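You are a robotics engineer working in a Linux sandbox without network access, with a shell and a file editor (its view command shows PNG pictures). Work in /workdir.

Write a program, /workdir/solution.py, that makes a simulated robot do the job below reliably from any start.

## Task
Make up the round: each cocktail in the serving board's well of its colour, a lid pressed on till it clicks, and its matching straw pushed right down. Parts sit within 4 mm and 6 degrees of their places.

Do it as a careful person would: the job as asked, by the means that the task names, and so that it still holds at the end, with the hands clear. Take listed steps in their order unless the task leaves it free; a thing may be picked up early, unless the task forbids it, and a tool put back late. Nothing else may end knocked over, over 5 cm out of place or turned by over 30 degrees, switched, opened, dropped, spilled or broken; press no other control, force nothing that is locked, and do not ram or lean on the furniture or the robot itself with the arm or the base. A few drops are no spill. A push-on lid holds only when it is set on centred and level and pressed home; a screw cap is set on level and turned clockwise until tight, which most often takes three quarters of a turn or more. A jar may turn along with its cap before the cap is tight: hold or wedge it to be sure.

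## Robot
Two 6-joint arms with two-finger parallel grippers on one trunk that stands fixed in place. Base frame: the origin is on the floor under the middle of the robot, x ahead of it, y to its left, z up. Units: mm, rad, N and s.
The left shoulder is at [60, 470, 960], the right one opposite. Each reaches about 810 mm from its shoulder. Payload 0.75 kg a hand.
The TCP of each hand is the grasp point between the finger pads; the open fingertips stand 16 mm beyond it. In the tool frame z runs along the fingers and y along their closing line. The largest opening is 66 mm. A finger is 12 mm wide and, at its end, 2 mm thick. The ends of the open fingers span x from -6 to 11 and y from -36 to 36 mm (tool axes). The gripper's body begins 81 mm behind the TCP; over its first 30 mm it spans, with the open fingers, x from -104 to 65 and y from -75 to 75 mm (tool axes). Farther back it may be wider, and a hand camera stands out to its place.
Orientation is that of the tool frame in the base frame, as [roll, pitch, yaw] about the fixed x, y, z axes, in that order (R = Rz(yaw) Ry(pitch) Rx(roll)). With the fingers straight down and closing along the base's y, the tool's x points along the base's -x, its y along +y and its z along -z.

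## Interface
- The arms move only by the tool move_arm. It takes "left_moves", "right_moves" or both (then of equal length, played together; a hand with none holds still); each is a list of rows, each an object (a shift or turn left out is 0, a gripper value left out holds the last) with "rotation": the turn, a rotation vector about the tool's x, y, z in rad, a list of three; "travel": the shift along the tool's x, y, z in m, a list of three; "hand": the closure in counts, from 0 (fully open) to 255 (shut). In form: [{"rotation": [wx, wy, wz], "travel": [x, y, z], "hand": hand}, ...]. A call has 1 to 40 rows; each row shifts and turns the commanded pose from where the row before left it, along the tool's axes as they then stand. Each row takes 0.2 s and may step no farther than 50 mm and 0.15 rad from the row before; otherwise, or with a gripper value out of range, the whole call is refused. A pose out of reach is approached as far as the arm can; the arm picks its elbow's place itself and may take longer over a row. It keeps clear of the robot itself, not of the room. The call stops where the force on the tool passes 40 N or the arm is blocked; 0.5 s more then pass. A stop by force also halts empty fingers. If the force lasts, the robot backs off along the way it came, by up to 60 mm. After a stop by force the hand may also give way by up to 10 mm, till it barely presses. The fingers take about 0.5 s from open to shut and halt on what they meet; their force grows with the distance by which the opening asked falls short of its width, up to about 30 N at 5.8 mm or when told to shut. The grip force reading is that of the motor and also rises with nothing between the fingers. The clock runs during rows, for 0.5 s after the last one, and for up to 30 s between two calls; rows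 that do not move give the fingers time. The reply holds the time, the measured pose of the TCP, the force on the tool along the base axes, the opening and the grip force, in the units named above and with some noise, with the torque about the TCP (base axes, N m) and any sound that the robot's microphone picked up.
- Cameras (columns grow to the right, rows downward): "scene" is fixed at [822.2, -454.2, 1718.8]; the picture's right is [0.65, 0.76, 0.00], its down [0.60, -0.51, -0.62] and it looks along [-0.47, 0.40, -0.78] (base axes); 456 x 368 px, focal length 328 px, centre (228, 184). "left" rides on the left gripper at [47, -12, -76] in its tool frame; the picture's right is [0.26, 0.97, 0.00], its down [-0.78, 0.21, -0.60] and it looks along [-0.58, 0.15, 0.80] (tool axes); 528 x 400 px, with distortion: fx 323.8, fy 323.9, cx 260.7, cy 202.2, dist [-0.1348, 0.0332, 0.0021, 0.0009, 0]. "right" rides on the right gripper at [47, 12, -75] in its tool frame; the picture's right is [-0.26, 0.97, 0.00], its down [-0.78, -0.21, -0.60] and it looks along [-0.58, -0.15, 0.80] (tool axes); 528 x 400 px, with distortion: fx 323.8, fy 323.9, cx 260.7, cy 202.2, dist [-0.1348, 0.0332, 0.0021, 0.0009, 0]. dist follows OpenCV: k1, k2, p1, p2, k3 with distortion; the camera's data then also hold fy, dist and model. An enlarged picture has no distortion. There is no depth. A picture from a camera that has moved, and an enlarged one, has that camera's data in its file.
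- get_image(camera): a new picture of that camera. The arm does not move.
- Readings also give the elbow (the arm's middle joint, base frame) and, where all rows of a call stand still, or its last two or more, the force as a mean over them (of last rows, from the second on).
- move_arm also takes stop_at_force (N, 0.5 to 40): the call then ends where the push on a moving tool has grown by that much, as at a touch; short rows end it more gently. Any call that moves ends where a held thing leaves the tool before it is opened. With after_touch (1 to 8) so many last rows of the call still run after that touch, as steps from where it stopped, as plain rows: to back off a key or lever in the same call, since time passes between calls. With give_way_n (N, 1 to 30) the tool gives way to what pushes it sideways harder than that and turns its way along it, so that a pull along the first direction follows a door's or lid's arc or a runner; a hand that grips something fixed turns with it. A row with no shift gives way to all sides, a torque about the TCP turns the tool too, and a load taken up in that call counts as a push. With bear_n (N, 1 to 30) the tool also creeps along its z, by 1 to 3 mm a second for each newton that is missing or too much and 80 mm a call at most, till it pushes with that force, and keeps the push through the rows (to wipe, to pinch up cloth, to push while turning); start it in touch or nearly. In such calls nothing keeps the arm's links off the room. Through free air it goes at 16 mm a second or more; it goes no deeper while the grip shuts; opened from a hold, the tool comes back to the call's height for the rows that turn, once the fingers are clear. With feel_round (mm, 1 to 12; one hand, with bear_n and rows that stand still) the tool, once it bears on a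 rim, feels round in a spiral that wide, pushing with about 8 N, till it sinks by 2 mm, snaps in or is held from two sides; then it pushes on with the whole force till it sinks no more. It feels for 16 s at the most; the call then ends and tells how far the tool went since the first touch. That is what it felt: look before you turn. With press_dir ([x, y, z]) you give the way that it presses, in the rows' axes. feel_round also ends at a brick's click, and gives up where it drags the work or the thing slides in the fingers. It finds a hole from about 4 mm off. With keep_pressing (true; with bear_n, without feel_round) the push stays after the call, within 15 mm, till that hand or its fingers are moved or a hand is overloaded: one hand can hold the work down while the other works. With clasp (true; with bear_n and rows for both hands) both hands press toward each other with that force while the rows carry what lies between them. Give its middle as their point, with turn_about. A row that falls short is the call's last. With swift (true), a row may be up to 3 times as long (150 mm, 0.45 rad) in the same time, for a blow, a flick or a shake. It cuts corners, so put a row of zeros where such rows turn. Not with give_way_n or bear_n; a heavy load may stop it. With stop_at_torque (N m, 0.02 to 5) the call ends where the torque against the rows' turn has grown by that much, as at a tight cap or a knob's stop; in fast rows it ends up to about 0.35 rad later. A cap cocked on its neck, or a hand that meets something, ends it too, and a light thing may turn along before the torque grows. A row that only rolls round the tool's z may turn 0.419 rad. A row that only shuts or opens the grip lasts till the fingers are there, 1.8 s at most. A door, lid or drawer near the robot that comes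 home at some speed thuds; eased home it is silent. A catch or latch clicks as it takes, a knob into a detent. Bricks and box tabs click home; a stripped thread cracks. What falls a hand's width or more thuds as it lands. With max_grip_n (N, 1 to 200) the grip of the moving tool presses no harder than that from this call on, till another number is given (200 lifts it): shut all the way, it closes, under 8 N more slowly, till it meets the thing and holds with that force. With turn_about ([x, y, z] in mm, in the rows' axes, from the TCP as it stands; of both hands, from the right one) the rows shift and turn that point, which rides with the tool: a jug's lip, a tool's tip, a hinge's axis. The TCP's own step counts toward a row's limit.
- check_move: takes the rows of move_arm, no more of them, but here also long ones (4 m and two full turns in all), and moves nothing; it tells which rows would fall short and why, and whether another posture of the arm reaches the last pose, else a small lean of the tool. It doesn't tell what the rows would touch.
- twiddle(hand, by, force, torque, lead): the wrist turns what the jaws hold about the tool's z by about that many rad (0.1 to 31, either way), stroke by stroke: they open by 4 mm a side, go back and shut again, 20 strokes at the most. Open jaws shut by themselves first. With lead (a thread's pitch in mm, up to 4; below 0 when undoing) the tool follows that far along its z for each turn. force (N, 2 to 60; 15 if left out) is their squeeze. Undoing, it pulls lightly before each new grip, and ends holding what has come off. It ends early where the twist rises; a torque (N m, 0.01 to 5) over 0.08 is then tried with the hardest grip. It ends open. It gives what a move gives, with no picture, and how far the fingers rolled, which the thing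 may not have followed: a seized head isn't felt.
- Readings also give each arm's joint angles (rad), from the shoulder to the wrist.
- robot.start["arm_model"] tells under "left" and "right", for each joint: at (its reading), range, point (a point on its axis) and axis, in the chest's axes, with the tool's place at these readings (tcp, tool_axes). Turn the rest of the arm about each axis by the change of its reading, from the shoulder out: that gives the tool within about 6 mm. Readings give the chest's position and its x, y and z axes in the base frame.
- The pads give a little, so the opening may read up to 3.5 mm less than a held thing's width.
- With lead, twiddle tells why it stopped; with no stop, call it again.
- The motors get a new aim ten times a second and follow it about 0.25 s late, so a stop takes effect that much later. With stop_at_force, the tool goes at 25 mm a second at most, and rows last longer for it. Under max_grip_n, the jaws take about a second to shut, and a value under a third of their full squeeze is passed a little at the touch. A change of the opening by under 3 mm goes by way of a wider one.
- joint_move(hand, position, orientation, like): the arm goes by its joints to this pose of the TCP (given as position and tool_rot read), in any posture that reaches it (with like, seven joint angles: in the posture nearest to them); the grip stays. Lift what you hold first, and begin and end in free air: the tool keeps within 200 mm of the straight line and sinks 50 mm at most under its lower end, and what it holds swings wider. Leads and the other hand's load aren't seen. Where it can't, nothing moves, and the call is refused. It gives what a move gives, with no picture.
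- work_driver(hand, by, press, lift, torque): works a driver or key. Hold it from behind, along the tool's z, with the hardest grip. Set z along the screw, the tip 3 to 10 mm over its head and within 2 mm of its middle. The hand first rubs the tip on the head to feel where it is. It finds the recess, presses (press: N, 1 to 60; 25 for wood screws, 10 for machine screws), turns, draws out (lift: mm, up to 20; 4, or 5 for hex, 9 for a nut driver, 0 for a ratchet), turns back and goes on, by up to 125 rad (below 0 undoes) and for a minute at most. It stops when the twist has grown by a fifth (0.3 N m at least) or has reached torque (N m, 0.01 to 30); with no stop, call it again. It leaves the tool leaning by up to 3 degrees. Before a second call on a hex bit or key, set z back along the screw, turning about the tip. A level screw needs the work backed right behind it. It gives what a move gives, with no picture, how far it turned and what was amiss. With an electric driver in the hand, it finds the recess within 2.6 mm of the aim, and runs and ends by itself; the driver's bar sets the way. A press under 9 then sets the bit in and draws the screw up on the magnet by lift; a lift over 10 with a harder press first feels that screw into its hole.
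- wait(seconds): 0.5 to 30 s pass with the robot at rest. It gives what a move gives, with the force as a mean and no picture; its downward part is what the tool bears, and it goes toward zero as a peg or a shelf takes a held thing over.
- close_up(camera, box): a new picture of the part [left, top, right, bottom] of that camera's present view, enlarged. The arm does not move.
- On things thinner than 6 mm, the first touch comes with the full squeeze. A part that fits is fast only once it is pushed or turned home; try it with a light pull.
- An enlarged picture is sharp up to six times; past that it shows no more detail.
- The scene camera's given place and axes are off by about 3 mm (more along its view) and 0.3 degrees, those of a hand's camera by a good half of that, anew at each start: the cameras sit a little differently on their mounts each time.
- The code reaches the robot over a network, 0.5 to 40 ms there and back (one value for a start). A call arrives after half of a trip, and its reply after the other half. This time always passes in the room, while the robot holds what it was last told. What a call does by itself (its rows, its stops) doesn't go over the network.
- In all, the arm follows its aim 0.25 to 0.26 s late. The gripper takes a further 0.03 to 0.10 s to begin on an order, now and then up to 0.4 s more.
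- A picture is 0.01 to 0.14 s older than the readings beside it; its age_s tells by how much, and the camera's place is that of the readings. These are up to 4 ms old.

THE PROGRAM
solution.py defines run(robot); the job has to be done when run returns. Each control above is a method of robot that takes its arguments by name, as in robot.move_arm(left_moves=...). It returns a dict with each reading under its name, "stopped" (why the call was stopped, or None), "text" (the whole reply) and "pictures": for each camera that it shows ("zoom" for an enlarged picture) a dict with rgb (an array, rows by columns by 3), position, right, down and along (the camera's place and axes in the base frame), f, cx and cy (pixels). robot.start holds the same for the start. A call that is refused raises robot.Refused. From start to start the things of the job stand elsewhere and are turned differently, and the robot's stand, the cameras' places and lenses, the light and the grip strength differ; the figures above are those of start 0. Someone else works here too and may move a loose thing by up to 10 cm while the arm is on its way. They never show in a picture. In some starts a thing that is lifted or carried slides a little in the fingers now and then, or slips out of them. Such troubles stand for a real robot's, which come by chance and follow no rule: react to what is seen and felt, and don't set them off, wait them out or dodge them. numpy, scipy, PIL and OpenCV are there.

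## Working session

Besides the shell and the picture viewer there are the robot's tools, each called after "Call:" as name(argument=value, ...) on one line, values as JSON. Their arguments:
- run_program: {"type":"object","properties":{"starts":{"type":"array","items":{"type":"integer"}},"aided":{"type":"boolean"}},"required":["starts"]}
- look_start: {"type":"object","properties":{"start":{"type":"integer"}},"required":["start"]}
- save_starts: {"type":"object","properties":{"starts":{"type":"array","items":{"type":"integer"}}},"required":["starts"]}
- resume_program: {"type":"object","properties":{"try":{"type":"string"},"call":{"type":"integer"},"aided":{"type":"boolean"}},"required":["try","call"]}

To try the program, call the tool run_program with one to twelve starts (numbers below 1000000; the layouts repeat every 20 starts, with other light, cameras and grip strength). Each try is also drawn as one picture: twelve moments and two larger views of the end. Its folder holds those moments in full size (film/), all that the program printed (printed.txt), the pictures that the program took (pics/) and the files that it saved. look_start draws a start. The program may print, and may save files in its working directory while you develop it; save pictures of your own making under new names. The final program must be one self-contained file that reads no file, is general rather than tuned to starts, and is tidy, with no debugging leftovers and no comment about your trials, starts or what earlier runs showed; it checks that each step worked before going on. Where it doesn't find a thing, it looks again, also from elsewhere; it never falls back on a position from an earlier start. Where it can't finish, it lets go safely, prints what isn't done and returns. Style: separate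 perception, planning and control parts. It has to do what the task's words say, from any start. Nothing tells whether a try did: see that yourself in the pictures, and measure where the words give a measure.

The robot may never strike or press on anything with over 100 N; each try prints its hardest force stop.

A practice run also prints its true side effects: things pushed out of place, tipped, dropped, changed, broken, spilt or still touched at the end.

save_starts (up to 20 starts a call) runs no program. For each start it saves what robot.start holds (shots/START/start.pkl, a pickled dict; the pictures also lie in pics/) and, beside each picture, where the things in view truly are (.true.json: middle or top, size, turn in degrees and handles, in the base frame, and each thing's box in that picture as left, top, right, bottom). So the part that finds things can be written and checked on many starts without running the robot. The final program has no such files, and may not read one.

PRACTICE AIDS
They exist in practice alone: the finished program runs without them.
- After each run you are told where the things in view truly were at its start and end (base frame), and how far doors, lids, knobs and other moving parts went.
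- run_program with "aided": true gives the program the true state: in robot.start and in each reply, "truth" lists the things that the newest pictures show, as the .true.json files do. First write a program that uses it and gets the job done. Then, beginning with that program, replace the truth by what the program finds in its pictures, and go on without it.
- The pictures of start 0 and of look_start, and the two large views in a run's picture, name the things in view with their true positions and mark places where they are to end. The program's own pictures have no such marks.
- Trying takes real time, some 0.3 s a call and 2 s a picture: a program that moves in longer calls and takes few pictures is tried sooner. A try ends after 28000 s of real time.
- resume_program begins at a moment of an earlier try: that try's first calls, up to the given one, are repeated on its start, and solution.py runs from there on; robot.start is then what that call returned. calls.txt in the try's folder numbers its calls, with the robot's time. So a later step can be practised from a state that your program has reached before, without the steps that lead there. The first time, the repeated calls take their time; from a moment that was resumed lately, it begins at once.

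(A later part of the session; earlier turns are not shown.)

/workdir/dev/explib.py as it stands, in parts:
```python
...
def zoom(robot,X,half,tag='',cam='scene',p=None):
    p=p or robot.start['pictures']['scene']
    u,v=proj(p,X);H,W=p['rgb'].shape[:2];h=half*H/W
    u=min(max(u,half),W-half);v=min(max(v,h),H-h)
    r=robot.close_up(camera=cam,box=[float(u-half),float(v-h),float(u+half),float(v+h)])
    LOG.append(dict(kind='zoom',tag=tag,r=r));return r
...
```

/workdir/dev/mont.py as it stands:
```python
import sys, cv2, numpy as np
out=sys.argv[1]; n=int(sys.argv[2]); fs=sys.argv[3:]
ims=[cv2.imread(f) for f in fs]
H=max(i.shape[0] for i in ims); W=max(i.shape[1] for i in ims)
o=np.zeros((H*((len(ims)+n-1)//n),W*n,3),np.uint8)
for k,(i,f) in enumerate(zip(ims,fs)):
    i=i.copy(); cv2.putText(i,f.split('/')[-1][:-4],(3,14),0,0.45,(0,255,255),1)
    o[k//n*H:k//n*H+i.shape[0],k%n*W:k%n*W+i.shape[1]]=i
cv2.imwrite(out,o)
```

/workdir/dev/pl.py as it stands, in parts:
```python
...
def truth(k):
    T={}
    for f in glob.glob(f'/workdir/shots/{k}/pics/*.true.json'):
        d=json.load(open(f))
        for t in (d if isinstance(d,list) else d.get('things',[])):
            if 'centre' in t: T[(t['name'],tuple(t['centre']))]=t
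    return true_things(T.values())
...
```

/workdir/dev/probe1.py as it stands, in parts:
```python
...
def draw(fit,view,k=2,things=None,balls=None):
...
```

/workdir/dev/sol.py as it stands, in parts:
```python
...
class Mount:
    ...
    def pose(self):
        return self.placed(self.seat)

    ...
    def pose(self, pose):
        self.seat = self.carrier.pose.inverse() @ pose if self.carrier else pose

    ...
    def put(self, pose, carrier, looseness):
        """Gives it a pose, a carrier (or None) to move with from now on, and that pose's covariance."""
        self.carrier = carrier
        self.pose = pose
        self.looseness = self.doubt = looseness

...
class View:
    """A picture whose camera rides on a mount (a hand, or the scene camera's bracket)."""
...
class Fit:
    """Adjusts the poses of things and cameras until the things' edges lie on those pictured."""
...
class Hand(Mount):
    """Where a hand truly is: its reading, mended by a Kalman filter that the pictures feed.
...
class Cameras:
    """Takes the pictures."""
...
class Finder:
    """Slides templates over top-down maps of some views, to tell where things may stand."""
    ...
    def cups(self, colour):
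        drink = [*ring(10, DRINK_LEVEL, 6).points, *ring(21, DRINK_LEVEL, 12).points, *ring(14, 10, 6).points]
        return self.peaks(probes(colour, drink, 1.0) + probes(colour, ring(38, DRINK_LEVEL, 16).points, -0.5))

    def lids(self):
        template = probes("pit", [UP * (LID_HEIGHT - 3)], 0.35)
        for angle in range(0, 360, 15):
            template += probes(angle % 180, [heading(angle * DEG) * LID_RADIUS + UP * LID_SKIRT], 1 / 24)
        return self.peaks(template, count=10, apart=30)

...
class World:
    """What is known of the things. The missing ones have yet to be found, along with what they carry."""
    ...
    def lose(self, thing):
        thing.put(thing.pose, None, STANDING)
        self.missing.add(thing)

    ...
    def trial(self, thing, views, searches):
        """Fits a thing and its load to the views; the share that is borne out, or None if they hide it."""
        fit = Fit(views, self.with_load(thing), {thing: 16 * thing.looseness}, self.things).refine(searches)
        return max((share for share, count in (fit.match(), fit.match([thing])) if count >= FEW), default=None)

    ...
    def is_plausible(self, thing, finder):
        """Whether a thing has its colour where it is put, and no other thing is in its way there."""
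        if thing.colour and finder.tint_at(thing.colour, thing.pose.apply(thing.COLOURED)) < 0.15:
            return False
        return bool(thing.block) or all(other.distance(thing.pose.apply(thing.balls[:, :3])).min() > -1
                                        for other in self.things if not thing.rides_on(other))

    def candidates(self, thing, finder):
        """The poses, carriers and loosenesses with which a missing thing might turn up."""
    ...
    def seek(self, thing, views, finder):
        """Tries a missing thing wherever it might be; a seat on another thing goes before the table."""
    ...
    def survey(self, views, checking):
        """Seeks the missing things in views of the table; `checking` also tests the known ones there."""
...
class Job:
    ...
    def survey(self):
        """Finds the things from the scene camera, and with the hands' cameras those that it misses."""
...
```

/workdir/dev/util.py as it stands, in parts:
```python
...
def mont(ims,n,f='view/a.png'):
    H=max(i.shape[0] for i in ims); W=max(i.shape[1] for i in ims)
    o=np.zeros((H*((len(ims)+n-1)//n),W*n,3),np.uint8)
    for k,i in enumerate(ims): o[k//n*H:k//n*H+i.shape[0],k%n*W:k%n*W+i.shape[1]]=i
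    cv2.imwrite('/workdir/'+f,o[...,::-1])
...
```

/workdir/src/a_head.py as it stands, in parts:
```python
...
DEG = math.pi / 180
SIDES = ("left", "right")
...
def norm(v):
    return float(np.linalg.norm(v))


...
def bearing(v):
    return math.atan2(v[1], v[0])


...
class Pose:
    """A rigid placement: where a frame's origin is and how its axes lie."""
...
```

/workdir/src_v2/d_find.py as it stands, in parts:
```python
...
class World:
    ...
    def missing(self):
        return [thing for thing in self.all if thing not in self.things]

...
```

```bash
cd /workdir; cat /tmp/m.txt | tail -1; python - <<'EOF'
import json;d=json.load(open('/workdir/runs/015_start1/pics/006_zoom.json'));print(d)
EOF
ls runs/015_start1/pics | head -24 | tr '\n' ' '; cat dev/pl.py
```

```text
4 RtC*4 LtC0 RyC0 RrC0 RpC0 LL*6 RL2 LL5 LL3 LL2 LrS*15 RrS6 LpS*15 RpS6 LyS1 LtS0 [] 460s 234c cpu76 | arms 9@356 hand:clutter 54@95plastic cup#30 hand:thing 3@341yellow straw#35 held:Cup 22@81 held:Lid 19@248 held:Straw 25@342 reach 16@85 wrist 15@367
{'position': [1153.2, -192.7, 1528.3], 'right': [0.1874, 0.9823, 0.0], 'down': [0.5524, -0.1054, -0.8269], 'along': [-0.8123, 0.1549, -0.5624], 'f': 780.1, 'cx': 511.2, 'cy': 59.2, 'age_s': 0.022}
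000_left.json 000_left.png 000_right.json 000_right.png 000_scene.json 000_scene.png 006_zoom.json 006_zoom.png 007_zoom.json 007_zoom.png 009_zoom.json 009_zoom.png 010_zoom.json 010_zoom.png 011_left.json 011_left.png 013_right.json 013_right.png 017_right.json 017_right.png 022_right.json 022_right.png 030_zoom.json 030_zoom.png from util import *
import time,glob
def truth(k):
    T={}
    for f in glob.glob(f'/workdir/shots/{k}/pics/*.true.json'):
        d=json.load(open(f))
        for t in (d if isinstance(d,list) else d.get('things',[])):
            if 'centre' in t: T[(t['name'],tuple(t['centre']))]=t
    return true_things(T.values())
if __name__=='__main__':
  for k in range(20):
    st=pickle.load(open(f'../shots/{k}/start.pkl','rb'));T=truth(k);t0=time.time()
    hands={s:Hand(st,s) for s in SIDES};P=Planner(T,hands,np.array(st['pictures']['scene']['position']))
    B=[t for t in T if isinstance(t,Board)][0];o=f'{k} '
    f=lambda c,tool:'--' if tool is None else f'{c:.0f}@{180-tool.lean/DEG:.0f}'
    cups={t.colour:t for t in T if isinstance(t,Cup)}
    for c in B.order:
        o+=f(*P.grip(hands['right'],cups[c],Pose(B.well(c)),HOLDS[Cup]))+' ';cups[c].pose=Pose(B.well(c))
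    o+='| lids ';lids=[t for t in T if isinstance(t,Lid)]
    for c in B.order[::-1]:
        pl=Pose(B.well(c)+UP*71);r=[P.grip(hands['left'],l,pl,HOLDS[Lid]) for l in lids];i=int(np.argmin([x[0] for x in r]));o+=f(*r[i])+' ';lids.pop(i).pose=pl
    o+='| straws ';S={t.colour:t for t in T if isinstance(t,Straw)}
    for c in B.order[::-1]:
        if c not in S:continue
        pl=Pose(B.well(c)+UP*2);o+=f(*P.grip(hands['left'],S[c],pl,HOLDS[Straw]))+' ';S[c].pose=pl
    print(o,*[P.post(hands[s],np.array([47,0,-76]),B).pos.round() for s in SIDES],f'{time.time()-t0:.0f}s')
```

```bash
cd /workdir/dev; cat > fl.py <<'EOF'
from pl import *
import os
from PIL import Image
class R: pass
def pic(f):
    d=json.load(open(f[:-4]+'.json'));d['rgb']=np.array(Image.open(f).convert('RGB'));return d
def tiles(run,k):
    r=R();r.start=pickle.load(open(f'../shots/{k%20}/start.pkl','rb'))
    hands={s:Hand(r.start,s) for s in SIDES};C=Cameras(r,hands);W=World(C)
    fs=sorted(glob.glob(f'../runs/{run}/pics/*zoom.png'))[:4]
    return W,[View(pic(f),C.bracket,Pose((0,0,0))) for f in fs]
if __name__=='__main__':
  for run in sys.argv[1:]:
    k=int(run.split('start')[1]);W,V=tiles(run,k);W.survey(V,True);F=Finder(V)
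    o=[]
    for t in [W.lids[0],*W.cups.values(),*W.straws.values()]:
        st=(t.pose,t.carrier,t.looseness);W.lose(t);sc=[]
        for c in W.candidates(t,F):
            t.put(*c)
            if W.is_plausible(t,F):
                s=W.trial(t,V,(10,4)) or 0
                if W.is_plausible(t,F): sc.append((round(s,2),int(norm(t.pose.pos-st[0].pos))))
        t.put(*st);W.missing.discard(t);o.append(f'{t}:{sorted(sc)[::-1][:3]}')
    print(run,*o)
EOF
python fl.py 015_start0 015_start1 015_start4 015_start7
```

```text
015_start0 lid:[(0.94, 0), (0.4, 704), (0.4, 621)] purple cup:[(0.95, 0), (0.07, 787)] red cup:[(0.91, 0), (0.09, 959)] yellow cup:[(0.96, 0), (0.16, 713)] teal cup:[(0.9, 0), (0.12, 625), (0.07, 622)] purple straw:[(0.98, 187), (0.93, 0), (0.7, 227)] red straw:[(0.99, 189), (0.95, 0)] yellow straw:[(0.93, 189), (0.83, 0)] teal straw:[(0.98, 188), (0.97, 0), (0.66, 232)]
015_start1 lid:[(0.9, 0), (0.7, 501), (0.67, 621)] purple cup:[(0.96, 0), (0.19, 37), (0.18, 142)] red cup:[(0.95, 0), (0.26, 24), (0.19, 300)] yellow cup:[(0.96, 0), (0.26, 30), (0.2, 46)] teal cup:[(1.0, 0), (0.27, 23), (0.22, 343)] purple straw:[(1.0, 0), (0.73, 206), (0.67, 243)] red straw:[(1.0, 0), (0.92, 231), (0.89, 187)] yellow straw:[(0.94, 0), (0.73, 188), (0.63, 251)] teal straw:[(1.0, 0), (0.9, 193), (0.67, 240)]
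015_start4 lid:[(0.94, 0), (0.54, 757), (0.5, 589)] purple cup:[(0.87, 0), (0.35, 37), (0.22, 292)] red cup:[(0.98, 0), (0.33, 38), (0.08, 88)] yellow cup:[(0.93, 0), (0.38, 48)] teal cup:[(0.93, 0), (0.38, 35)] purple straw:[(1.0, 0)] red straw:[(0.92, 0)] yellow straw:[(0.95, 0), (0.9, 162), (0.48, 207)] teal straw:[(0.98, 0)]
015_start7 lid:[(0.93, 0), (0.61, 622), (0.57, 734)] purple cup:[(0.99, 0), (0.36, 23), (0.25, 110)] red cup:[(1.0, 0), (0.21, 278), (0.2, 43)] yellow cup:[(1.0, 0), (0.23, 42), (0.17, 450)] teal cup:[(1.0, 0), (0.09, 526), (0.09, 42)] purple straw:[(1.0, 0), (0.92, 313), (0.92, 215)] red straw:[(0.98, 0), (0.92, 295), (0.88, 199)] yellow straw:[(0.93, 0), (0.91, 312), (0.88, 263)] teal straw:[(0.98, 0), (0.91, 302), (0.84, 243)]
```

Call:
run_program(starts=[2,3,5,6,8,9,10,11], aided=true)

```text
start 2: the program ran to its end; ended at 619 s after 427 calls; force stops 0; side effects: none; picture: runs/016_start2/film.png
truly, at the start (base frame, mm): serving board middle [382.0, 56.0, 864.0], turned -89.0 degrees; teal cocktail middle [409.0, -196.0, 889.0], turned -120.0 degrees; teal straw middle [354.0, 523.0, 926.0], turned -74.0 degrees; yellow cocktail middle [317.0, -272.0, 889.0], turned 101.0 degrees; yellow straw middle [289.0, 505.0, 926.0], turned -74.0 degrees; red cocktail middle [385.0, -413.0, 889.0], turned 114.0 degrees; red straw middle [387.0, 532.0, 926.0], turned -74.0 degrees; purple cocktail middle [277.0, -173.0, 889.0], turned 34.0 degrees; purple straw middle [322.0, 514.0, 926.0], turned -74.0 degrees; cup lid middle [284.0, 291.0, 862.0], turned 66.0 degrees; cup lid middle [277.0, 414.0, 862.0], turned -94.0 degrees; cup lid middle [419.0, 281.0, 862.0], turned -90.0 degrees; cup lid middle [422.0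, 420.0, 862.0], turned 98.0 degrees; coaster middle [530.0, -370.0, 853.0], turned -90.0 degrees; plastic cup middle [525.0, -230.0, 887.0], turned 110.0 degrees; straw stand middle [338.0, 518.0, 870.0], turned 16.0 degrees
truly, at the end (base frame, mm): serving board middle [382.0, 56.0, 864.0], turned -89.0 degrees; teal cocktail middle [391.0, 187.0, 895.0], turned -71.0 degrees; teal straw middle [390.0, 187.0, 930.0], turned -120.0 degrees; yellow cocktail middle [391.0, 100.0, 895.0], turned 94.0 degrees; yellow straw middle [391.0, 101.0, 930.0], turned -128.0 degrees; red cocktail middle [393.0, 14.0, 895.0], turned 161.0 degrees; red straw middle [394.0, 14.0, 930.0], turned -155.0 degrees; purple cocktail middle [395.0, -73.0, 895.0], turned 30.0 degrees; purple straw middle [395.0, -73.0, 930.0], turned 140.0 degrees; cup lid middle [393.0, 14.0, 940.0], turned 51.0 degrees; cup lid middle [395.0, -73.0, 940.0], turned -158.0 degrees; cup lid middle [391.0, 100.0, 940.0], turned -110.0 degrees; cup lid middle [391.0, 187.0, 940.0], turned 66.0 degrees; straw stand middle [338.0, 519.0, 870.0], turned 16.0 degrees; tall glass middle [380.0, 720.0, 925.0], turned -90.0 degrees; sponge middle [540.0, 430.0, 866.0]

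start 3: the program ran to its end; ended at 620 s after 428 calls; force stops 0; side effects: none; picture: runs/016_start3/film.png
truly, at the start (base frame, mm): serving board middle [440.0, 14.0, 864.0], turned -90.0 degrees; teal cocktail middle [453.0, -219.0, 889.0], turned 39.0 degrees; teal straw middle [429.0, 475.0, 926.0], turned -94.0 degrees; yellow cocktail middle [363.0, -324.0, 889.0], turned -12.0 degrees; yellow straw middle [361.0, 480.0, 926.0], turned -94.0 degrees; red cocktail middle [451.0, -427.0, 889.0], turned -106.0 degrees; red straw middle [463.0, 472.0, 926.0], turned -94.0 degrees; purple cocktail middle [332.0, -219.0, 889.0], turned 127.0 degrees; purple straw middle [395.0, 478.0, 926.0], turned -94.0 degrees; cup lid middle [316.0, 216.0, 862.0], turned -1.0 degrees; cup lid middle [346.0, 360.0, 862.0], turned 170.0 degrees; cup lid middle [471.0, 253.0, 862.0], turned 103.0 degrees; cup lid middle [465.0, 362.0, 862.0], turned -98.0 degrees; straw stand middle [412.0, 476.0, 870.0], turned -4.0 degrees; shaker lid middle [630.0, 550.0, 1004.0], turned -90.0 degrees; sponge middle [590.0, 380.0, 866.0]
truly, at the end (base frame, mm): serving board middle [440.0, 14.0, 864.0], turned -90.0 degrees; teal cocktail middle [450.0, 142.0, 895.0], turned 10.0 degrees; teal straw middle [450.0, 142.0, 930.0], turned -142.0 degrees; yellow cocktail middle [451.0, 57.0, 895.0], turned -1.0 degrees; yellow straw middle [451.0, 56.0, 930.0], turned -143.0 degrees; red cocktail middle [450.0, -28.0, 895.0], turned -62.0 degrees; red straw middle [451.0, -27.0, 930.0], turned 139.0 degrees; purple cocktail middle [450.0, -116.0, 895.0], turned 126.0 degrees; purple straw middle [450.0, -116.0, 930.0], turned -168.0 degrees; cup lid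 middle [450.0, 142.0, 940.0], turned 4.0 degrees; cup lid middle [450.0, -116.0, 940.0], turned 117.0 degrees; cup lid middle [450.0, -28.0, 940.0], turned 59.0 degrees; cup lid middle [451.0, 57.0, 940.0], turned -128.0 degrees; straw stand middle [411.0, 477.0, 870.0], turned -4.0 degrees; tall glass middle [430.0, 670.0, 925.0], turned -90.0 degrees; shaker lid middle [630.0, 550.0, 1004.0], turned -90.0 degrees

start 5: the program ran to its end; ended at 651 s after 441 calls; force stops 0; side effects: none; picture: runs/016_start5/film.png
truly, at the start (base frame, mm): serving board middle [477.0, -46.0, 864.0], turned -90.0 degrees; teal cocktail middle [524.0, -276.0, 889.0], turned -93.0 degrees; teal straw middle [473.0, 435.0, 926.0], turned -86.0 degrees; yellow cocktail middle [430.0, -497.0, 889.0], turned 59.0 degrees; yellow straw middle [405.0, 431.0, 926.0], turned -86.0 degrees; red cocktail middle [520.0, -372.0, 889.0], turned -14.0 degrees; red straw middle [507.0, 438.0, 926.0], turned -86.0 degrees; purple cocktail middle [380.0, -305.0, 889.0], turned 33.0 degrees; purple straw middle [439.0, 433.0, 926.0], turned -86.0 degrees; cup lid middle [395.0, 200.0, 862.0], turned -106.0 degrees; cup lid middle [395.0, 339.0, 862.0], turned -73.0 degrees; cup lid middle [520.0, 183.0, 862.0], turned -74.0 degrees; cup lid middle [510.0, 311.0, 862.0], turned -27.0 degrees; coaster middle [630.0, -470.0, 853.0], turned -90.0 degrees; straw stand middle [456.0, 434.0, 870.0], turned 4.0 degrees; jigger middle [640.0, 170.0, 894.0], turned -90.0 degrees
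truly, at the end (base frame, mm): serving board middle [477.0, -46.0, 864.0], turned -90.0 degrees; teal cocktail middle [488.0, 83.0, 895.0], turned -14.0 degrees; teal straw middle [488.0, 83.0, 930.0], turned -122.0 degrees; yellow cocktail middle [487.0, -3.0, 895.0], turned 92.0 degrees; yellow straw middle [488.0, -2.0, 930.0], turned -109.0 degrees; red cocktail middle [488.0, -90.0, 895.0], turned 15.0 degrees; red straw middle [488.0, -90.0, 930.0], turned 167.0 degrees; purple cocktail middle [488.0, -176.0, 895.0], turned 39.0 degrees; purple straw middle [489.0, -176.0, 930.0], turned -148.0 degrees; cup lid middle [488.0, 83.0, 940.0], turned -109.0 degrees; cup lid middle [488.0, -90.0, 940.0], turned -133.0 degrees; cup lid middle [488.0, -176.0, 940.0], turned -119.0 degrees; cup lid middle [487.0, -3.0, 940.0], turned -75.0 degrees; straw stand middle [455.0, 434.0, 870.0], turned 4.0 degrees; tall glass middle [480.0, 620.0, 925.0], turned -90.0 degrees; shaker lid middle [680.0, 500.0, 1004.0], turned -90.0 degrees

start 6: the program ran to its end; ended at 609 s after 408 calls; force stops 0; side effects: none; picture: runs/016_start6/film.png
truly, at the start (base frame, mm): serving board middle [379.0, -36.0, 864.0], turned -91.0 degrees; teal cocktail middle [372.0, -264.0, 889.0], turned -15.0 degrees; teal straw middle [343.0, 426.0, 926.0], turned -104.0 degrees; yellow cocktail middle [269.0, -324.0, 889.0], turned -106.0 degrees; yellow straw middle [277.0, 442.0, 926.0], turned -104.0 degrees; red cocktail middle [356.0, -424.0, 889.0], turned -47.0 degrees; red straw middle [376.0, 418.0, 926.0], turned -104.0 degrees; purple cocktail middle [267.0, -231.0, 889.0], turned -6.0 degrees; purple straw middle [310.0, 434.0, 926.0],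 turned -104.0 degrees; cup lid middle [296.0, 203.0, 862.0], turned -82.0 degrees; cup lid middle [296.0, 330.0, 862.0], turned 25.0 degrees; cup lid middle [435.0, 204.0, 862.0], turned 13.0 degrees; cup lid middle [400.0, 301.0, 862.0], turned -96.0 degrees; jigger middle [540.0, 170.0, 894.0], turned -90.0 degrees; straw stand middle [327.0, 430.0, 870.0], turned -14.0 degrees; sponge middle [540.0, 330.0, 866.0]
truly, at the end (base frame, mm): serving board middle [379.0, -36.0, 864.0], turned -91.0 degrees; teal cocktail middle [390.0, 93.0, 895.0], turned -28.0 degrees; teal straw middle [390.0, 94.0, 930.0], turned -149.0 degrees; yellow cocktail middle [391.0, 7.0, 895.0], turned -86.0 degrees; yellow straw middle [391.0, 8.0, 930.0], turned -156.0 degrees; red cocktail middle [388.0, -79.0, 895.0], turned -5.0 degrees; red straw middle [388.0, -80.0, 930.0], turned 153.0 degrees; purple cocktail middle [388.0, -166.0, 895.0], turned -12.0 degrees; purple straw middle [388.0, -166.0, 930.0], turned 171.0 degrees; cup lid middle [388.0, -166.0, 940.0], turned -81.0 degrees; cup lid middle [390.0, 93.0, 940.0], turned 6.0 degrees; cup lid middle [388.0, -79.0, 940.0], turned 9.0 degrees; cup lid middle [391.0, 7.0, 940.0], turned -125.0 degrees; straw stand middle [327.0, 430.0, 870.0], turned -14.0 degrees; tall glass middle [380.0, 620.0, 925.0], turned -90.0 degrees; shaker lid middle [580.0, 500.0, 1004.0], turned -90.0 degrees

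start 8: the program ran to its end; ended at 610 s after 410 calls; force stops 0; side effects: none; picture: runs/016_start8/film.png
truly, at the start (base frame, mm): serving board middle [391.0, -58.0, 864.0], turned -88.0 degrees; teal cocktail middle [412.0, -279.0, 889.0], turned -90.0 degrees; teal straw middle [320.0, 421.0, 926.0], turned -81.0 degrees; yellow cocktail middle [276.0, -326.0, 889.0], turned 39.0 degrees; yellow straw middle [253.0, 411.0, 926.0], turned -81.0 degrees; red cocktail middle [389.0, -413.0, 889.0], turned 13.0 degrees; red straw middle [354.0, 426.0, 926.0], turned -81.0 degrees; purple cocktail middle [280.0, -146.0, 889.0], turned -17.0 degrees; purple straw middle [286.0, 416.0, 926.0], turned -81.0 degrees; cup lid middle [281.0, 200.0, 862.0], turned -87.0 degrees; cup lid middle [286.0, 334.0, 862.0], turned -95.0 degrees; cup lid middle [380.0, 181.0, 862.0], turned -116.0 degrees; cup lid middle [374.0, 301.0, 862.0], turned 90.0 degrees; straw stand middle [303.0, 418.0, 870.0], turned 9.0 degrees; plastic cup middle [515.0, -60.0, 887.0], turned 30.0 degrees; jigger middle [540.0, 170.0, 894.0], turned -90.0 degrees
truly, at the end (base frame, mm): serving board middle [391.0, -58.0, 864.0], turned -88.0 degrees; teal cocktail middle [398.0, 71.0, 895.0], turned -79.0 degrees; teal straw middle [397.0, 71.0, 930.0], turned -121.0 degrees; yellow cocktail middle [399.0, -14.0, 895.0], turned 58.0 degrees; yellow straw middle [399.0, -13.0, 930.0], turned -125.0 degrees; red cocktail middle [402.0, -101.0, 895.0], turned 50.0 degrees; red straw middle [402.0, -101.0, 930.0], turned -63.0 degrees; purple cocktail middle [404.0, -188.0, 895.0], turned -33.0 degrees; purple straw middle [405.0, -187.0, 930.0], turned -135.0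 degrees; cup lid middle [404.0, -188.0, 940.0], turned -100.0 degrees; cup lid middle [398.0, 71.0, 940.0], turned -163.0 degrees; cup lid middle [399.0, -14.0, 940.0], turned -130.0 degrees; cup lid middle [402.0, -101.0, 940.0], turned 30.0 degrees; straw stand middle [302.0, 418.0, 870.0], turned 8.0 degrees; tall glass middle [380.0, 620.0, 925.0], turned -90.0 degrees; shaker lid middle [580.0, 500.0, 1004.0], turned -90.0 degrees

start 9: the program ran to its end; ended at 638 s after 389 calls; force stops 1, the hardest at 50 N; side effects: none; picture: runs/016_start9/film.png
truly, at the start (base frame, mm): serving board middle [441.0, 26.0, 864.0], turned -90.0 degrees; teal cocktail middle [463.0, -244.0, 889.0], turned -12.0 degrees; teal straw middle [430.0, 440.0, 926.0], turned -77.0 degrees; yellow cocktail middle [368.0, -389.0, 889.0], turned -8.0 degrees; yellow straw middle [363.0, 425.0, 926.0], turned -77.0 degrees; red cocktail middle [462.0, -390.0, 889.0], turned -58.0 degrees; red straw middle [463.0, 448.0, 926.0], turned -77.0 degrees; purple cocktail middle [360.0, -283.0, 889.0], turned -103.0 degrees; purple straw middle [397.0, 433.0, 926.0], turned -77.0 degrees; cup lid middle [313.0, 24.0, 862.0], turned -100.0 degrees; cup lid middle [357.0, 346.0, 862.0], turned -90.0 degrees; cup lid middle [332.0, 210.0, 862.0], turned -75.0 degrees; cup lid middle [468.0, 344.0, 862.0], turned -94.0 degrees; straw stand middle [413.0, 437.0, 870.0], turned 13.0 degrees; jigger middle [590.0, 220.0, 894.0], turned -90.0 degrees; plastic cup middle [565.0, -10.0, 887.0], turned 30.0 degrees
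truly, at the end (base frame, mm): serving board middle [441.0, 26.0, 864.0], turned -90.0 degrees; teal cocktail middle [451.0, 155.0, 895.0], turned 37.0 degrees; teal straw middle [434.0, 440.0, 926.0], turned -77.0 degrees; yellow cocktail middle [452.0, 68.0, 895.0], turned 5.0 degrees; yellow straw middle [368.0, 428.0, 926.0], turned -77.0 degrees; red cocktail middle [451.0, -18.0, 895.0], turned -20.0 degrees; red straw middle [467.0, 448.0, 926.0], turned -77.0 degrees; purple cocktail middle [452.0, -103.0, 895.0], turned -92.0 degrees; purple straw middle [401.0, 433.0, 926.0], turned -77.0 degrees; cup lid middle [451.0, -18.0, 940.0], turned -114.0 degrees; cup lid middle [451.0, 155.0, 940.0], turned -107.0 degrees; cup lid middle [452.0, -103.0, 940.0], turned -58.0 degrees; cup lid middle [452.0, 68.0, 940.0], turned -122.0 degrees; straw stand middle [418.0, 436.0, 870.0], turned 13.0 degrees; tall glass middle [430.0, 670.0, 925.0], turned -90.0 degrees; shaker lid middle [630.0, 550.0, 1004.0], turned -90.0 degrees
Trouble: the left arm was stopped: stopped in row 6 (left hand): the force on the tool passed its limit at 50 N (the readings are from after the stop); the commanded pose is now the measured one
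Not done: the purple straw is not pushed down
Not done: the red straw is not pushed down
Not done: the yellow straw is not pushed down
Not done: the teal straw is not pushed down

start 10: the program ran to its end; ended at 686 s after 468 calls; force stops 0; side effects: none; picture: runs/016_start10/film.png
truly, at the start (base frame, mm): serving board middle [436.0, -44.0, 864.0], turned -90.0 degrees; teal cocktail middle [446.0, -298.0, 889.0], turned -77.0 degrees; teal straw middle [486.0, 411.0, 926.0], turned -92.0 degrees; yellow cocktail middle [318.0, -325.0, 889.0], turned -71.0 degrees; yellow straw middle [418.0, 414.0, 926.0], turned -92.0 degrees; red cocktail middle [444.0, -395.0, 889.0], turned -60.0 degrees; red straw middle [520.0, 409.0, 926.0], turned -92.0 degrees; purple cocktail middle [329.0, -194.0, 889.0], turned 167.0 degrees; purple straw middle [452.0, 412.0, 926.0], turned -92.0 degrees; cup lid middle [341.0, 219.0, 862.0], turned 79.0 degrees; cup lid middle [334.0, 328.0, 862.0], turned 97.0 degrees; cup lid middle [458.0, 197.0, 862.0], turned 120.0 degrees; cup lid middle [467.0, 302.0, 862.0], turned -94.0 degrees; straw stand middle [469.0, 412.0, 870.0], turned -2.0 degrees; sponge middle [590.0, 330.0, 866.0]; jigger middle [590.0, 170.0, 894.0], turned -90.0 degrees
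truly, at the end (base frame, mm): serving board middle [436.0, -44.0, 864.0], turned -90.0 degrees; teal cocktail middle [447.0, 84.0, 895.0], turned 5.0 degrees; teal straw middle [446.0, 85.0, 930.0], turned -130.0 degrees; yellow cocktail middle [446.0, 0.0, 895.0], turned -49.0 degrees; yellow straw middle [447.0, 0.0, 930.0], turned -146.0 degrees; red cocktail middle [446.0, -86.0, 895.0], turned -26.0 degrees; red straw middle [446.0, -86.0, 930.0], turned 137.0 degrees; purple cocktail middle [445.0, -173.0, 895.0], turned 159.0 degrees; purple straw middle [445.0, -173.0, 930.0], turned 162.0 degrees; cup lid middle [447.0, 84.0, 940.0], turned 76.0 degrees; cup lid middle [446.0, -86.0, 940.0], turned 40.0 degrees; cup lid middle [446.0, 0.0, 940.0], turned 105.0 degrees; cup lid middle [445.0, -173.0, 940.0], turned -153.0 degrees; straw stand middle [468.0, 411.0, 870.0], turned -2.0 degrees; tall glass middle [430.0, 620.0, 925.0], turned -90.0 degrees; shaker lid middle [630.0, 500.0, 1004.0], turned -90.0 degrees

start 11: the program ran to its end; ended at 645 s after 435 calls; force stops 0; side effects: none; picture: runs/016_start11/film.png
truly, at the start (base frame, mm): serving board middle [383.0, -51.0, 864.0], turned -88.0 degrees; teal cocktail middle [415.0, -281.0, 889.0], turned 96.0 degrees; teal straw middle [362.0, 419.0, 926.0], turned -103.0 degrees; yellow cocktail middle [319.0, -463.0, 889.0], turned 12.0 degrees; yellow straw middle [296.0, 435.0, 926.0], turned -103.0 degrees; red cocktail middle [414.0, -452.0, 889.0], turned 16.0 degrees; red straw middle [395.0, 411.0, 926.0], turned -103.0 degrees; purple cocktail middle [296.0, -332.0, 889.0], turned -71.0 degrees; purple straw middle [329.0, 427.0, 926.0], turned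 -103.0 degrees; cup lid middle [277.0, 72.0, 862.0], turned 179.0 degrees; cup lid middle [297.0, 257.0, 862.0], turned 110.0 degrees; cup lid middle [456.0, 203.0, 862.0], turned -2.0 degrees; cup lid middle [429.0, 323.0, 862.0], turned -81.0 degrees; jigger middle [540.0, 170.0, 894.0], turned -90.0 degrees; plastic cup middle [515.0, -60.0, 887.0], turned 30.0 degrees; straw stand middle [346.0, 423.0, 870.0], turned -13.0 degrees
truly, at the end (base frame, mm): serving board middle [383.0, -51.0, 864.0], turned -88.0 degrees; teal cocktail middle [388.0, 78.0, 895.0], turned 98.0 degrees; teal straw middle [388.0, 79.0, 930.0], turned -144.0 degrees; yellow cocktail middle [391.0, -8.0, 895.0], turned 65.0 degrees; yellow straw middle [391.0, -7.0, 930.0], turned -151.0 degrees; red cocktail middle [395.0, -94.0, 895.0], turned 61.0 degrees; red straw middle [395.0, -93.0, 930.0], turned 150.0 degrees; purple cocktail middle [397.0, -180.0, 895.0], turned -60.0 degrees; purple straw middle [397.0, -180.0, 930.0], turned -177.0 degrees; cup lid middle [391.0, -8.0, 940.0], turned 164.0 degrees; cup lid middle [395.0, -94.0, 940.0], turned 121.0 degrees; cup lid middle [397.0, -180.0, 940.0], turned -36.0 degrees; cup lid middle [388.0, 78.0, 940.0], turned -108.0 degrees; straw stand middle [346.0, 423.0, 870.0], turned -13.0 degrees; tall glass middle [380.0, 620.0, 925.0], turned -90.0 degrees; shaker lid middle [580.0, 500.0, 1004.0], turned -90.0 degrees
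```

```bash
cd /workdir; awk 'NR%6==1' /tmp/mon.txt; cat > dev/sum.sh <<'EOF'
#!/bin/bash
for d in /workdir/runs/$1_start*; do echo "== $(basename $d) $(tail -1 $d/log.txt)"; grep -E "TROUBLE|FAILED|sunk False|slide|seek|PUT BACK|missing \['" $d/log.txt | cut -c1-170 | head -${2:-12}; done
EOF
chmod +x dev/sum.sh; dev/sum.sh 016; grep -v "press \|moved" runs/016_start9/log.txt | awk '/PICK.* straw/{f=1} f' | cut -c1-220 | head -40
```

```text
== 016_start10  685.3 END real 829 cpu 142 pics 163
== 016_start11  644.8 END real 796 cpu 139 pics 163
== 016_start2  618.7 END real 753 cpu 115 pics 158
== 016_start3  619.8 END real 763 cpu 125 pics 152
== 016_start5  650.4 END real 787 cpu 133 pics 163
== 016_start6  608.8 END real 756 cpu 130 pics 152
 595.6   slide 3.0
== 016_start8  609.7 END real 753 cpu 131 pics 147
== 016_start9  638.4 END real 730 cpu 137 pics 150
  12.9  survey f0 missing ['stand', 'purple straw', 'yellow straw', 'teal straw', 'red straw'] 0.96 0.94 0.99 0.98 1.00 0.92 0.87 0.86 0.85
  12.9  survey f3 missing ['stand', 'purple straw', 'yellow straw', 'teal straw', 'red straw'] 0.96 0.94 0.87 0.98 0.91 0.90 0.87 0.87 0.81
  37.5   seek stand [ 0.  0. 20.] ln0.0 T[413. 437. 850.]/0 on None MISSING
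  37.5   seek purple straw [ 0.  0. 70.] ln0.0 T[397. 433. 856.]/0 on None MISSING
  37.5   seek red straw [ 0.  0. 70.] ln0.0 T[463. 448. 856.]/0 on None MISSING
  37.5   seek yellow straw [ 0.  0. 70.] ln0.0 T[363. 425. 856.]/0 on None MISSING
  37.5   seek teal straw [ 0.  0. 70.] ln0.0 T[430. 440. 856.]/0 on None MISSING
  37.5  survey f5 missing ['stand', 'purple straw', 'yellow straw', 'teal straw', 'red straw'] 0.00 0.00 0.00 0.00 0.00 0.81 0.81 0.00 0.83
  42.0   seek stand [ 0.  0. 20.] ln0.0 T[413. 437. 850.]/0 on None MISSING
  42.0   seek purple straw [ 0.  0. 70.] ln0.0 T[397. 433. 856.]/0 on None MISSING
  42.0   seek red straw [ 0.  0. 70.] ln0.0 T[463. 448. 856.]/0 on None MISSING
  42.0   seek yellow straw [ 0.  0. 70.] ln0.0 T[363. 425. 856.]/0 on None MISSINGawk: fatal: cannot open file `/tmp/mon.txt' for reading: No such file or directory
```

```bash
cd /workdir; grep -n "TROUBLE\|TEXT\|PICK\|survey\|sight" runs/016_start9/log.txt | cut -c1-200 | grep -v snap | head -30; python dev/mont.py view/a.png 3 runs/016_start9/f005.jpg runs/016_start9/f007.jpg runs/016_start9/f009.jpg $(ls runs/016_start9/pics/*zoom.png | sed -n 3,4p)
```

```text
2:  12.9  survey f0 missing ['stand', 'purple straw', 'yellow straw', 'teal straw', 'red straw'] 0.96 0.94 0.99 0.98 1.00 0.92 0.87 0.86 0.85
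3:  12.9  sight f1 True left [-2.9  8.1  2.4  2.7 -0.1 -0.9] 0.82/978
4:  12.9  sight f2 True right [ 0.   1.6 -2.2 -1.9 -0.9  2.8] 0.92/978
5:  12.9  survey f3 missing ['stand', 'purple straw', 'yellow straw', 'teal straw', 'red straw'] 0.96 0.94 0.87 0.98 0.91 0.90 0.87 0.87 0.81
12:  37.5  survey f5 missing ['stand', 'purple straw', 'yellow straw', 'teal straw', 'red straw'] 0.00 0.00 0.00 0.00 0.00 0.81 0.81 0.00 0.83
19:  42.0  survey f7 missing ['stand', 'purple straw', 'yellow straw', 'teal straw', 'red straw'] 0.94 0.00 0.00 0.00 0.00 0.85 0.88 0.82 0.81
26:  46.6  survey f9 missing ['stand', 'purple straw', 'yellow straw', 'teal straw', 'red straw'] 1.00 0.00 0.00 0.00 0.00 0.84 0.80 0.85 0.85
33:  52.5  survey f11 missing ['stand', 'purple straw', 'yellow straw', 'teal straw', 'red straw'] 1.00 0.00 0.00 0.00 0.00 1.00 0.76 0.00 0.90
40:  62.1  survey f13 missing ['stand', 'purple straw', 'yellow straw', 'teal straw', 'red straw'] 0.00 1.00 0.92 0.93 0.00 0.00 0.00 0.00 0.00
47:  66.8  survey f15 missing ['stand', 'purple straw', 'yellow straw', 'teal straw', 'red straw'] 1.00 0.95 1.00 0.95 0.94 0.00 0.00 0.94 0.00
54:  71.5  survey f17 missing ['stand', 'purple straw', 'yellow straw', 'teal straw', 'red straw'] 1.00 0.99 1.00 0.00 0.00 0.00 0.00 0.87 0.00
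61:  77.5  survey f19 missing ['stand', 'purple straw', 'yellow straw', 'teal straw', 'red straw'] 1.00 0.91 0.81 1.00 0.90 0.00 0.00 0.00 0.00
62:  89.4 PICK right teal cup cost 4.1 tilt 20 az 30 h 52.0 to None [344.3 -60.7 850. ] False
78: 126.0 PICK left teal cup cost 0.0 tilt 25 az -62 h 52.0 to board [451.3 158.6 855.9] True
94: 163.2 PICK right yellow cup cost 1.1 tilt 40 az 45 h 52.0 to board [451.6  72.6 855.9] True
109: 196.8 PICK right red cup cost 0.0 tilt 25 az 12 h 52.0 to board [451.9 -13.4 855.9] True
125: 236.2 PICK right purple cup cost 0.0 tilt 25 az 32 h 52.0 to board [452.1 -99.5 855.9] True
142: 283.0 PICK right lid cost 2.4 tilt 25 az 63 h 20.0 to red cup [451.8 -14.9 928. ] True
157: 326.4 PICK left lid cost 4.9 tilt 45 az -73 h 20.0 to purple cup [452.3 -99.2 928. ] True
177: 367.2 PICK left lid cost 2.2 tilt 15 az -22 h 20.0 to yellow cup [451.8  71.3 928.5] True
179: 375.4    TEXT ['stops so far: 1, the hardest at 50 N', 'stopped in row 6 (left hand): the force on the tool passed its limit at 50 N (the readings are from after the stop); the commanded pose is 
180: 375.4 TROUBLE the left arm was stopped: stopped in row 6 (left hand): the force on the tool passed its limit at 50 N (the readings are from after the stop); the commanded pose is now the measured
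181: 376.6    TEXT ['stops so far: 1, the hardest at 50 N']
182: 377.7    TEXT ['stops so far: 1, the hardest at 50 N']
184: 382.7    TEXT ['stops so far: 1, the hardest at 50 N']
185: 386.4    TEXT ['stops so far: 1, the hardest at 50 N']
186: 387.6    TEXT ['stops so far: 1, the hardest at 50 N']
192: 387.6  survey f56 missing ['stand', 'purple straw', 'yellow straw', 'teal straw', 'red straw'] 0.88 0.87 0.21 0.87 0.89 0.90 0.90 0.90 0.84
194: 398.3    TEXT ['stops so far: 1, the hardest at 50 N']
201: 398.3  survey f59 missing ['stand', 'purple straw', 'yellow straw', 'teal straw', 'red straw'] 0.00 0.00 0.00 0.00 0.00 0.83 0.00 0.00 0.87
```

View /workdir/view/a.png

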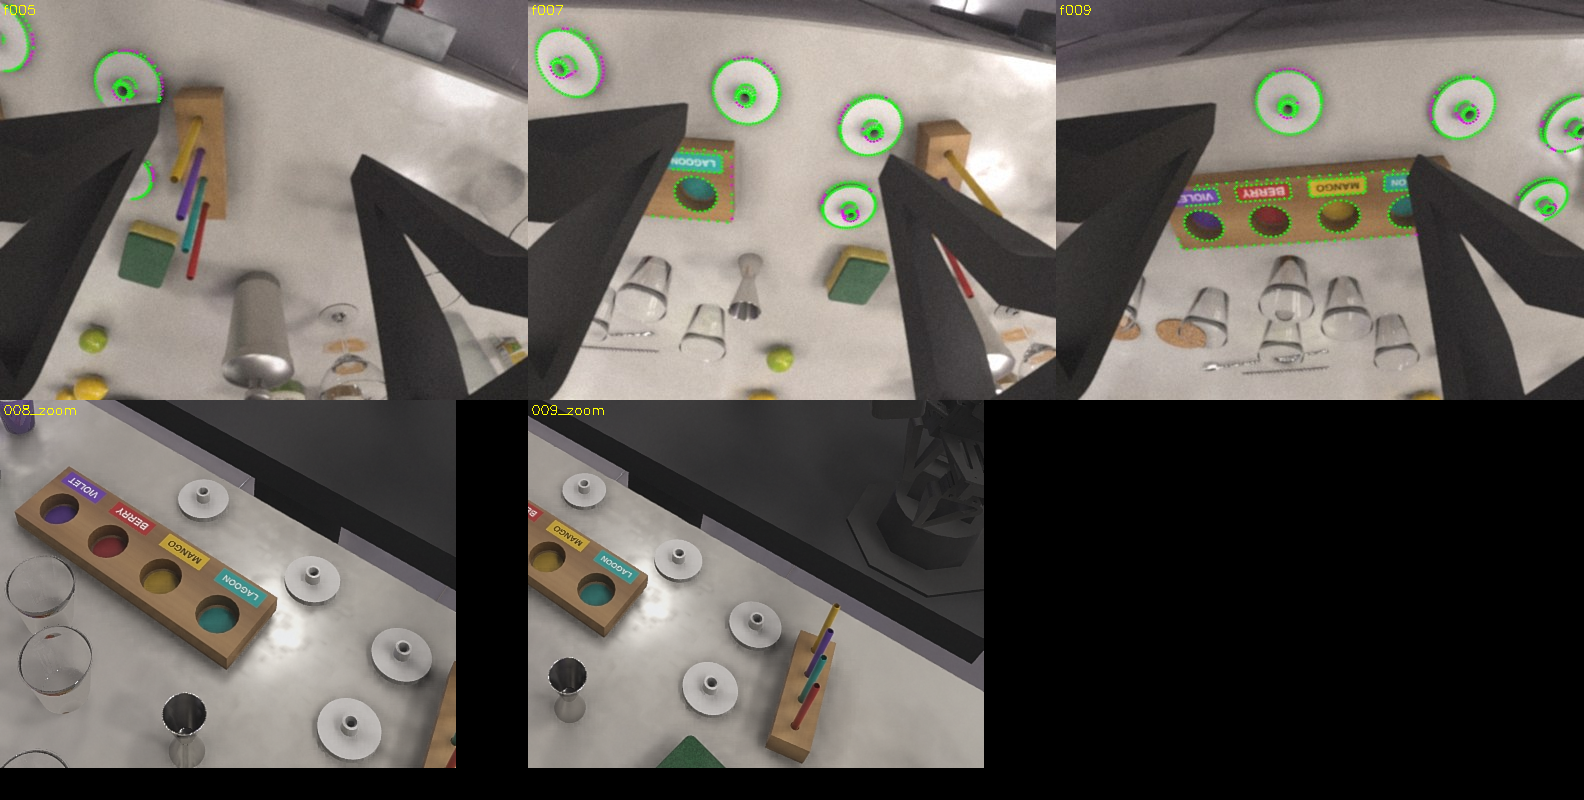

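```bash
cd /workdir/dev; cat > fs.py <<'EOF'
from fl import *
ims=[]
for run in sys.argv[1:]:
    k=int(run.split('start')[1]);W,V=tiles(run,k);F=Finder(V);W.seek(W.board,V,F)
    t=W.stand;sc=[];T=[x for x in truth(k%20) if isinstance(x,Stand)]
    for c in W.candidates(t,F):
        t.put(*c);d0=norm(t.pose.pos-T[0].pose.pos) if T else -1;s=W.trial(t,V,(10,4)) or 0
        sc.append((round(s,2),int(d0),int(norm(t.pose.pos-T[0].pose.pos)) if T else -1,round(bearing(t.pose.rot[:,0])/DEG)))
        if len(sc)==1: ims.append(draw(Fit(V,[t],{}),V[3],1.5))
    print(run,sc)
mont(ims[:6],3)
EOF
python fs.py 016_start9 016_start2 016_start3 016_start5 016_start6 016_start8 016_start10 016_start11 015_start0 015_start1 015_start4 015_start7
```

```text
016_start9 [(0.66, 5, 3, 13), (0.53, 23, 18, 11), (0.53, 38, 38, 13), (0.22, 370, 370, 87)]
016_start2 [(0.89, 8, 2, 16), (0.33, 35, 47, 16), (0.22, 55, 48, -66), (0.26, 35, 34, 22)]
016_start3 [(0.86, 7, 11, -4), (0.52, 40, 40, -4), (0.54, 29, 28, -4), (0.26, 596, 592, -92)]
016_start5 [(0.93, 1, 6, 4), (0.67, 34, 28, 4), (0.68, 26, 21, 4), (0.22, 424, 423, -83)]
016_start6 [(0.81, 7, 15, -14), (0.33, 41, 38, -14), (0.13, 52, 55, -24), (0.37, 79, 74, -41)]
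016_start8 [(0.88, 15, 8, 8), (0.67, 13, 7, 8), (0.58, 44, 41, 9), (0.15, 446, 442, -82)]
016_start10 [(0.86, 3, 4, -2), (0.21, 22, 8, 9), (0.28, 59, 50, -79), (0.2, 51, 43, -79)]
016_start11 [(0.9, 13, 4, -14), (0.34, 52, 49, -72), (0.32, 40, 50, -14), (0.27, 453, 451, -86)]
015_start0 [(0.86, 6, 9, 37), (0.19, 35, 30, 17), (0.52, 37, 37, 37), (0.14, 63, 60, -68)]
015_start1 [(0.9, 4, 2, 14), (0.15, 39, 40, 10), (0.25, 46, 45, -36), (0.18, 43, 43, -38)]
015_start4 [(0.81, 10, 4, -5), (0.62, 27, 24, -5), (0.6, 40, 41, -5), (0.37, 69, 73, 23)]
015_start7 [(0.87, 1, 4, -31), (0.37, 48, 53, -63), (0.23, 41, 48, -31), (0.19, 52, 55, -66)]
```

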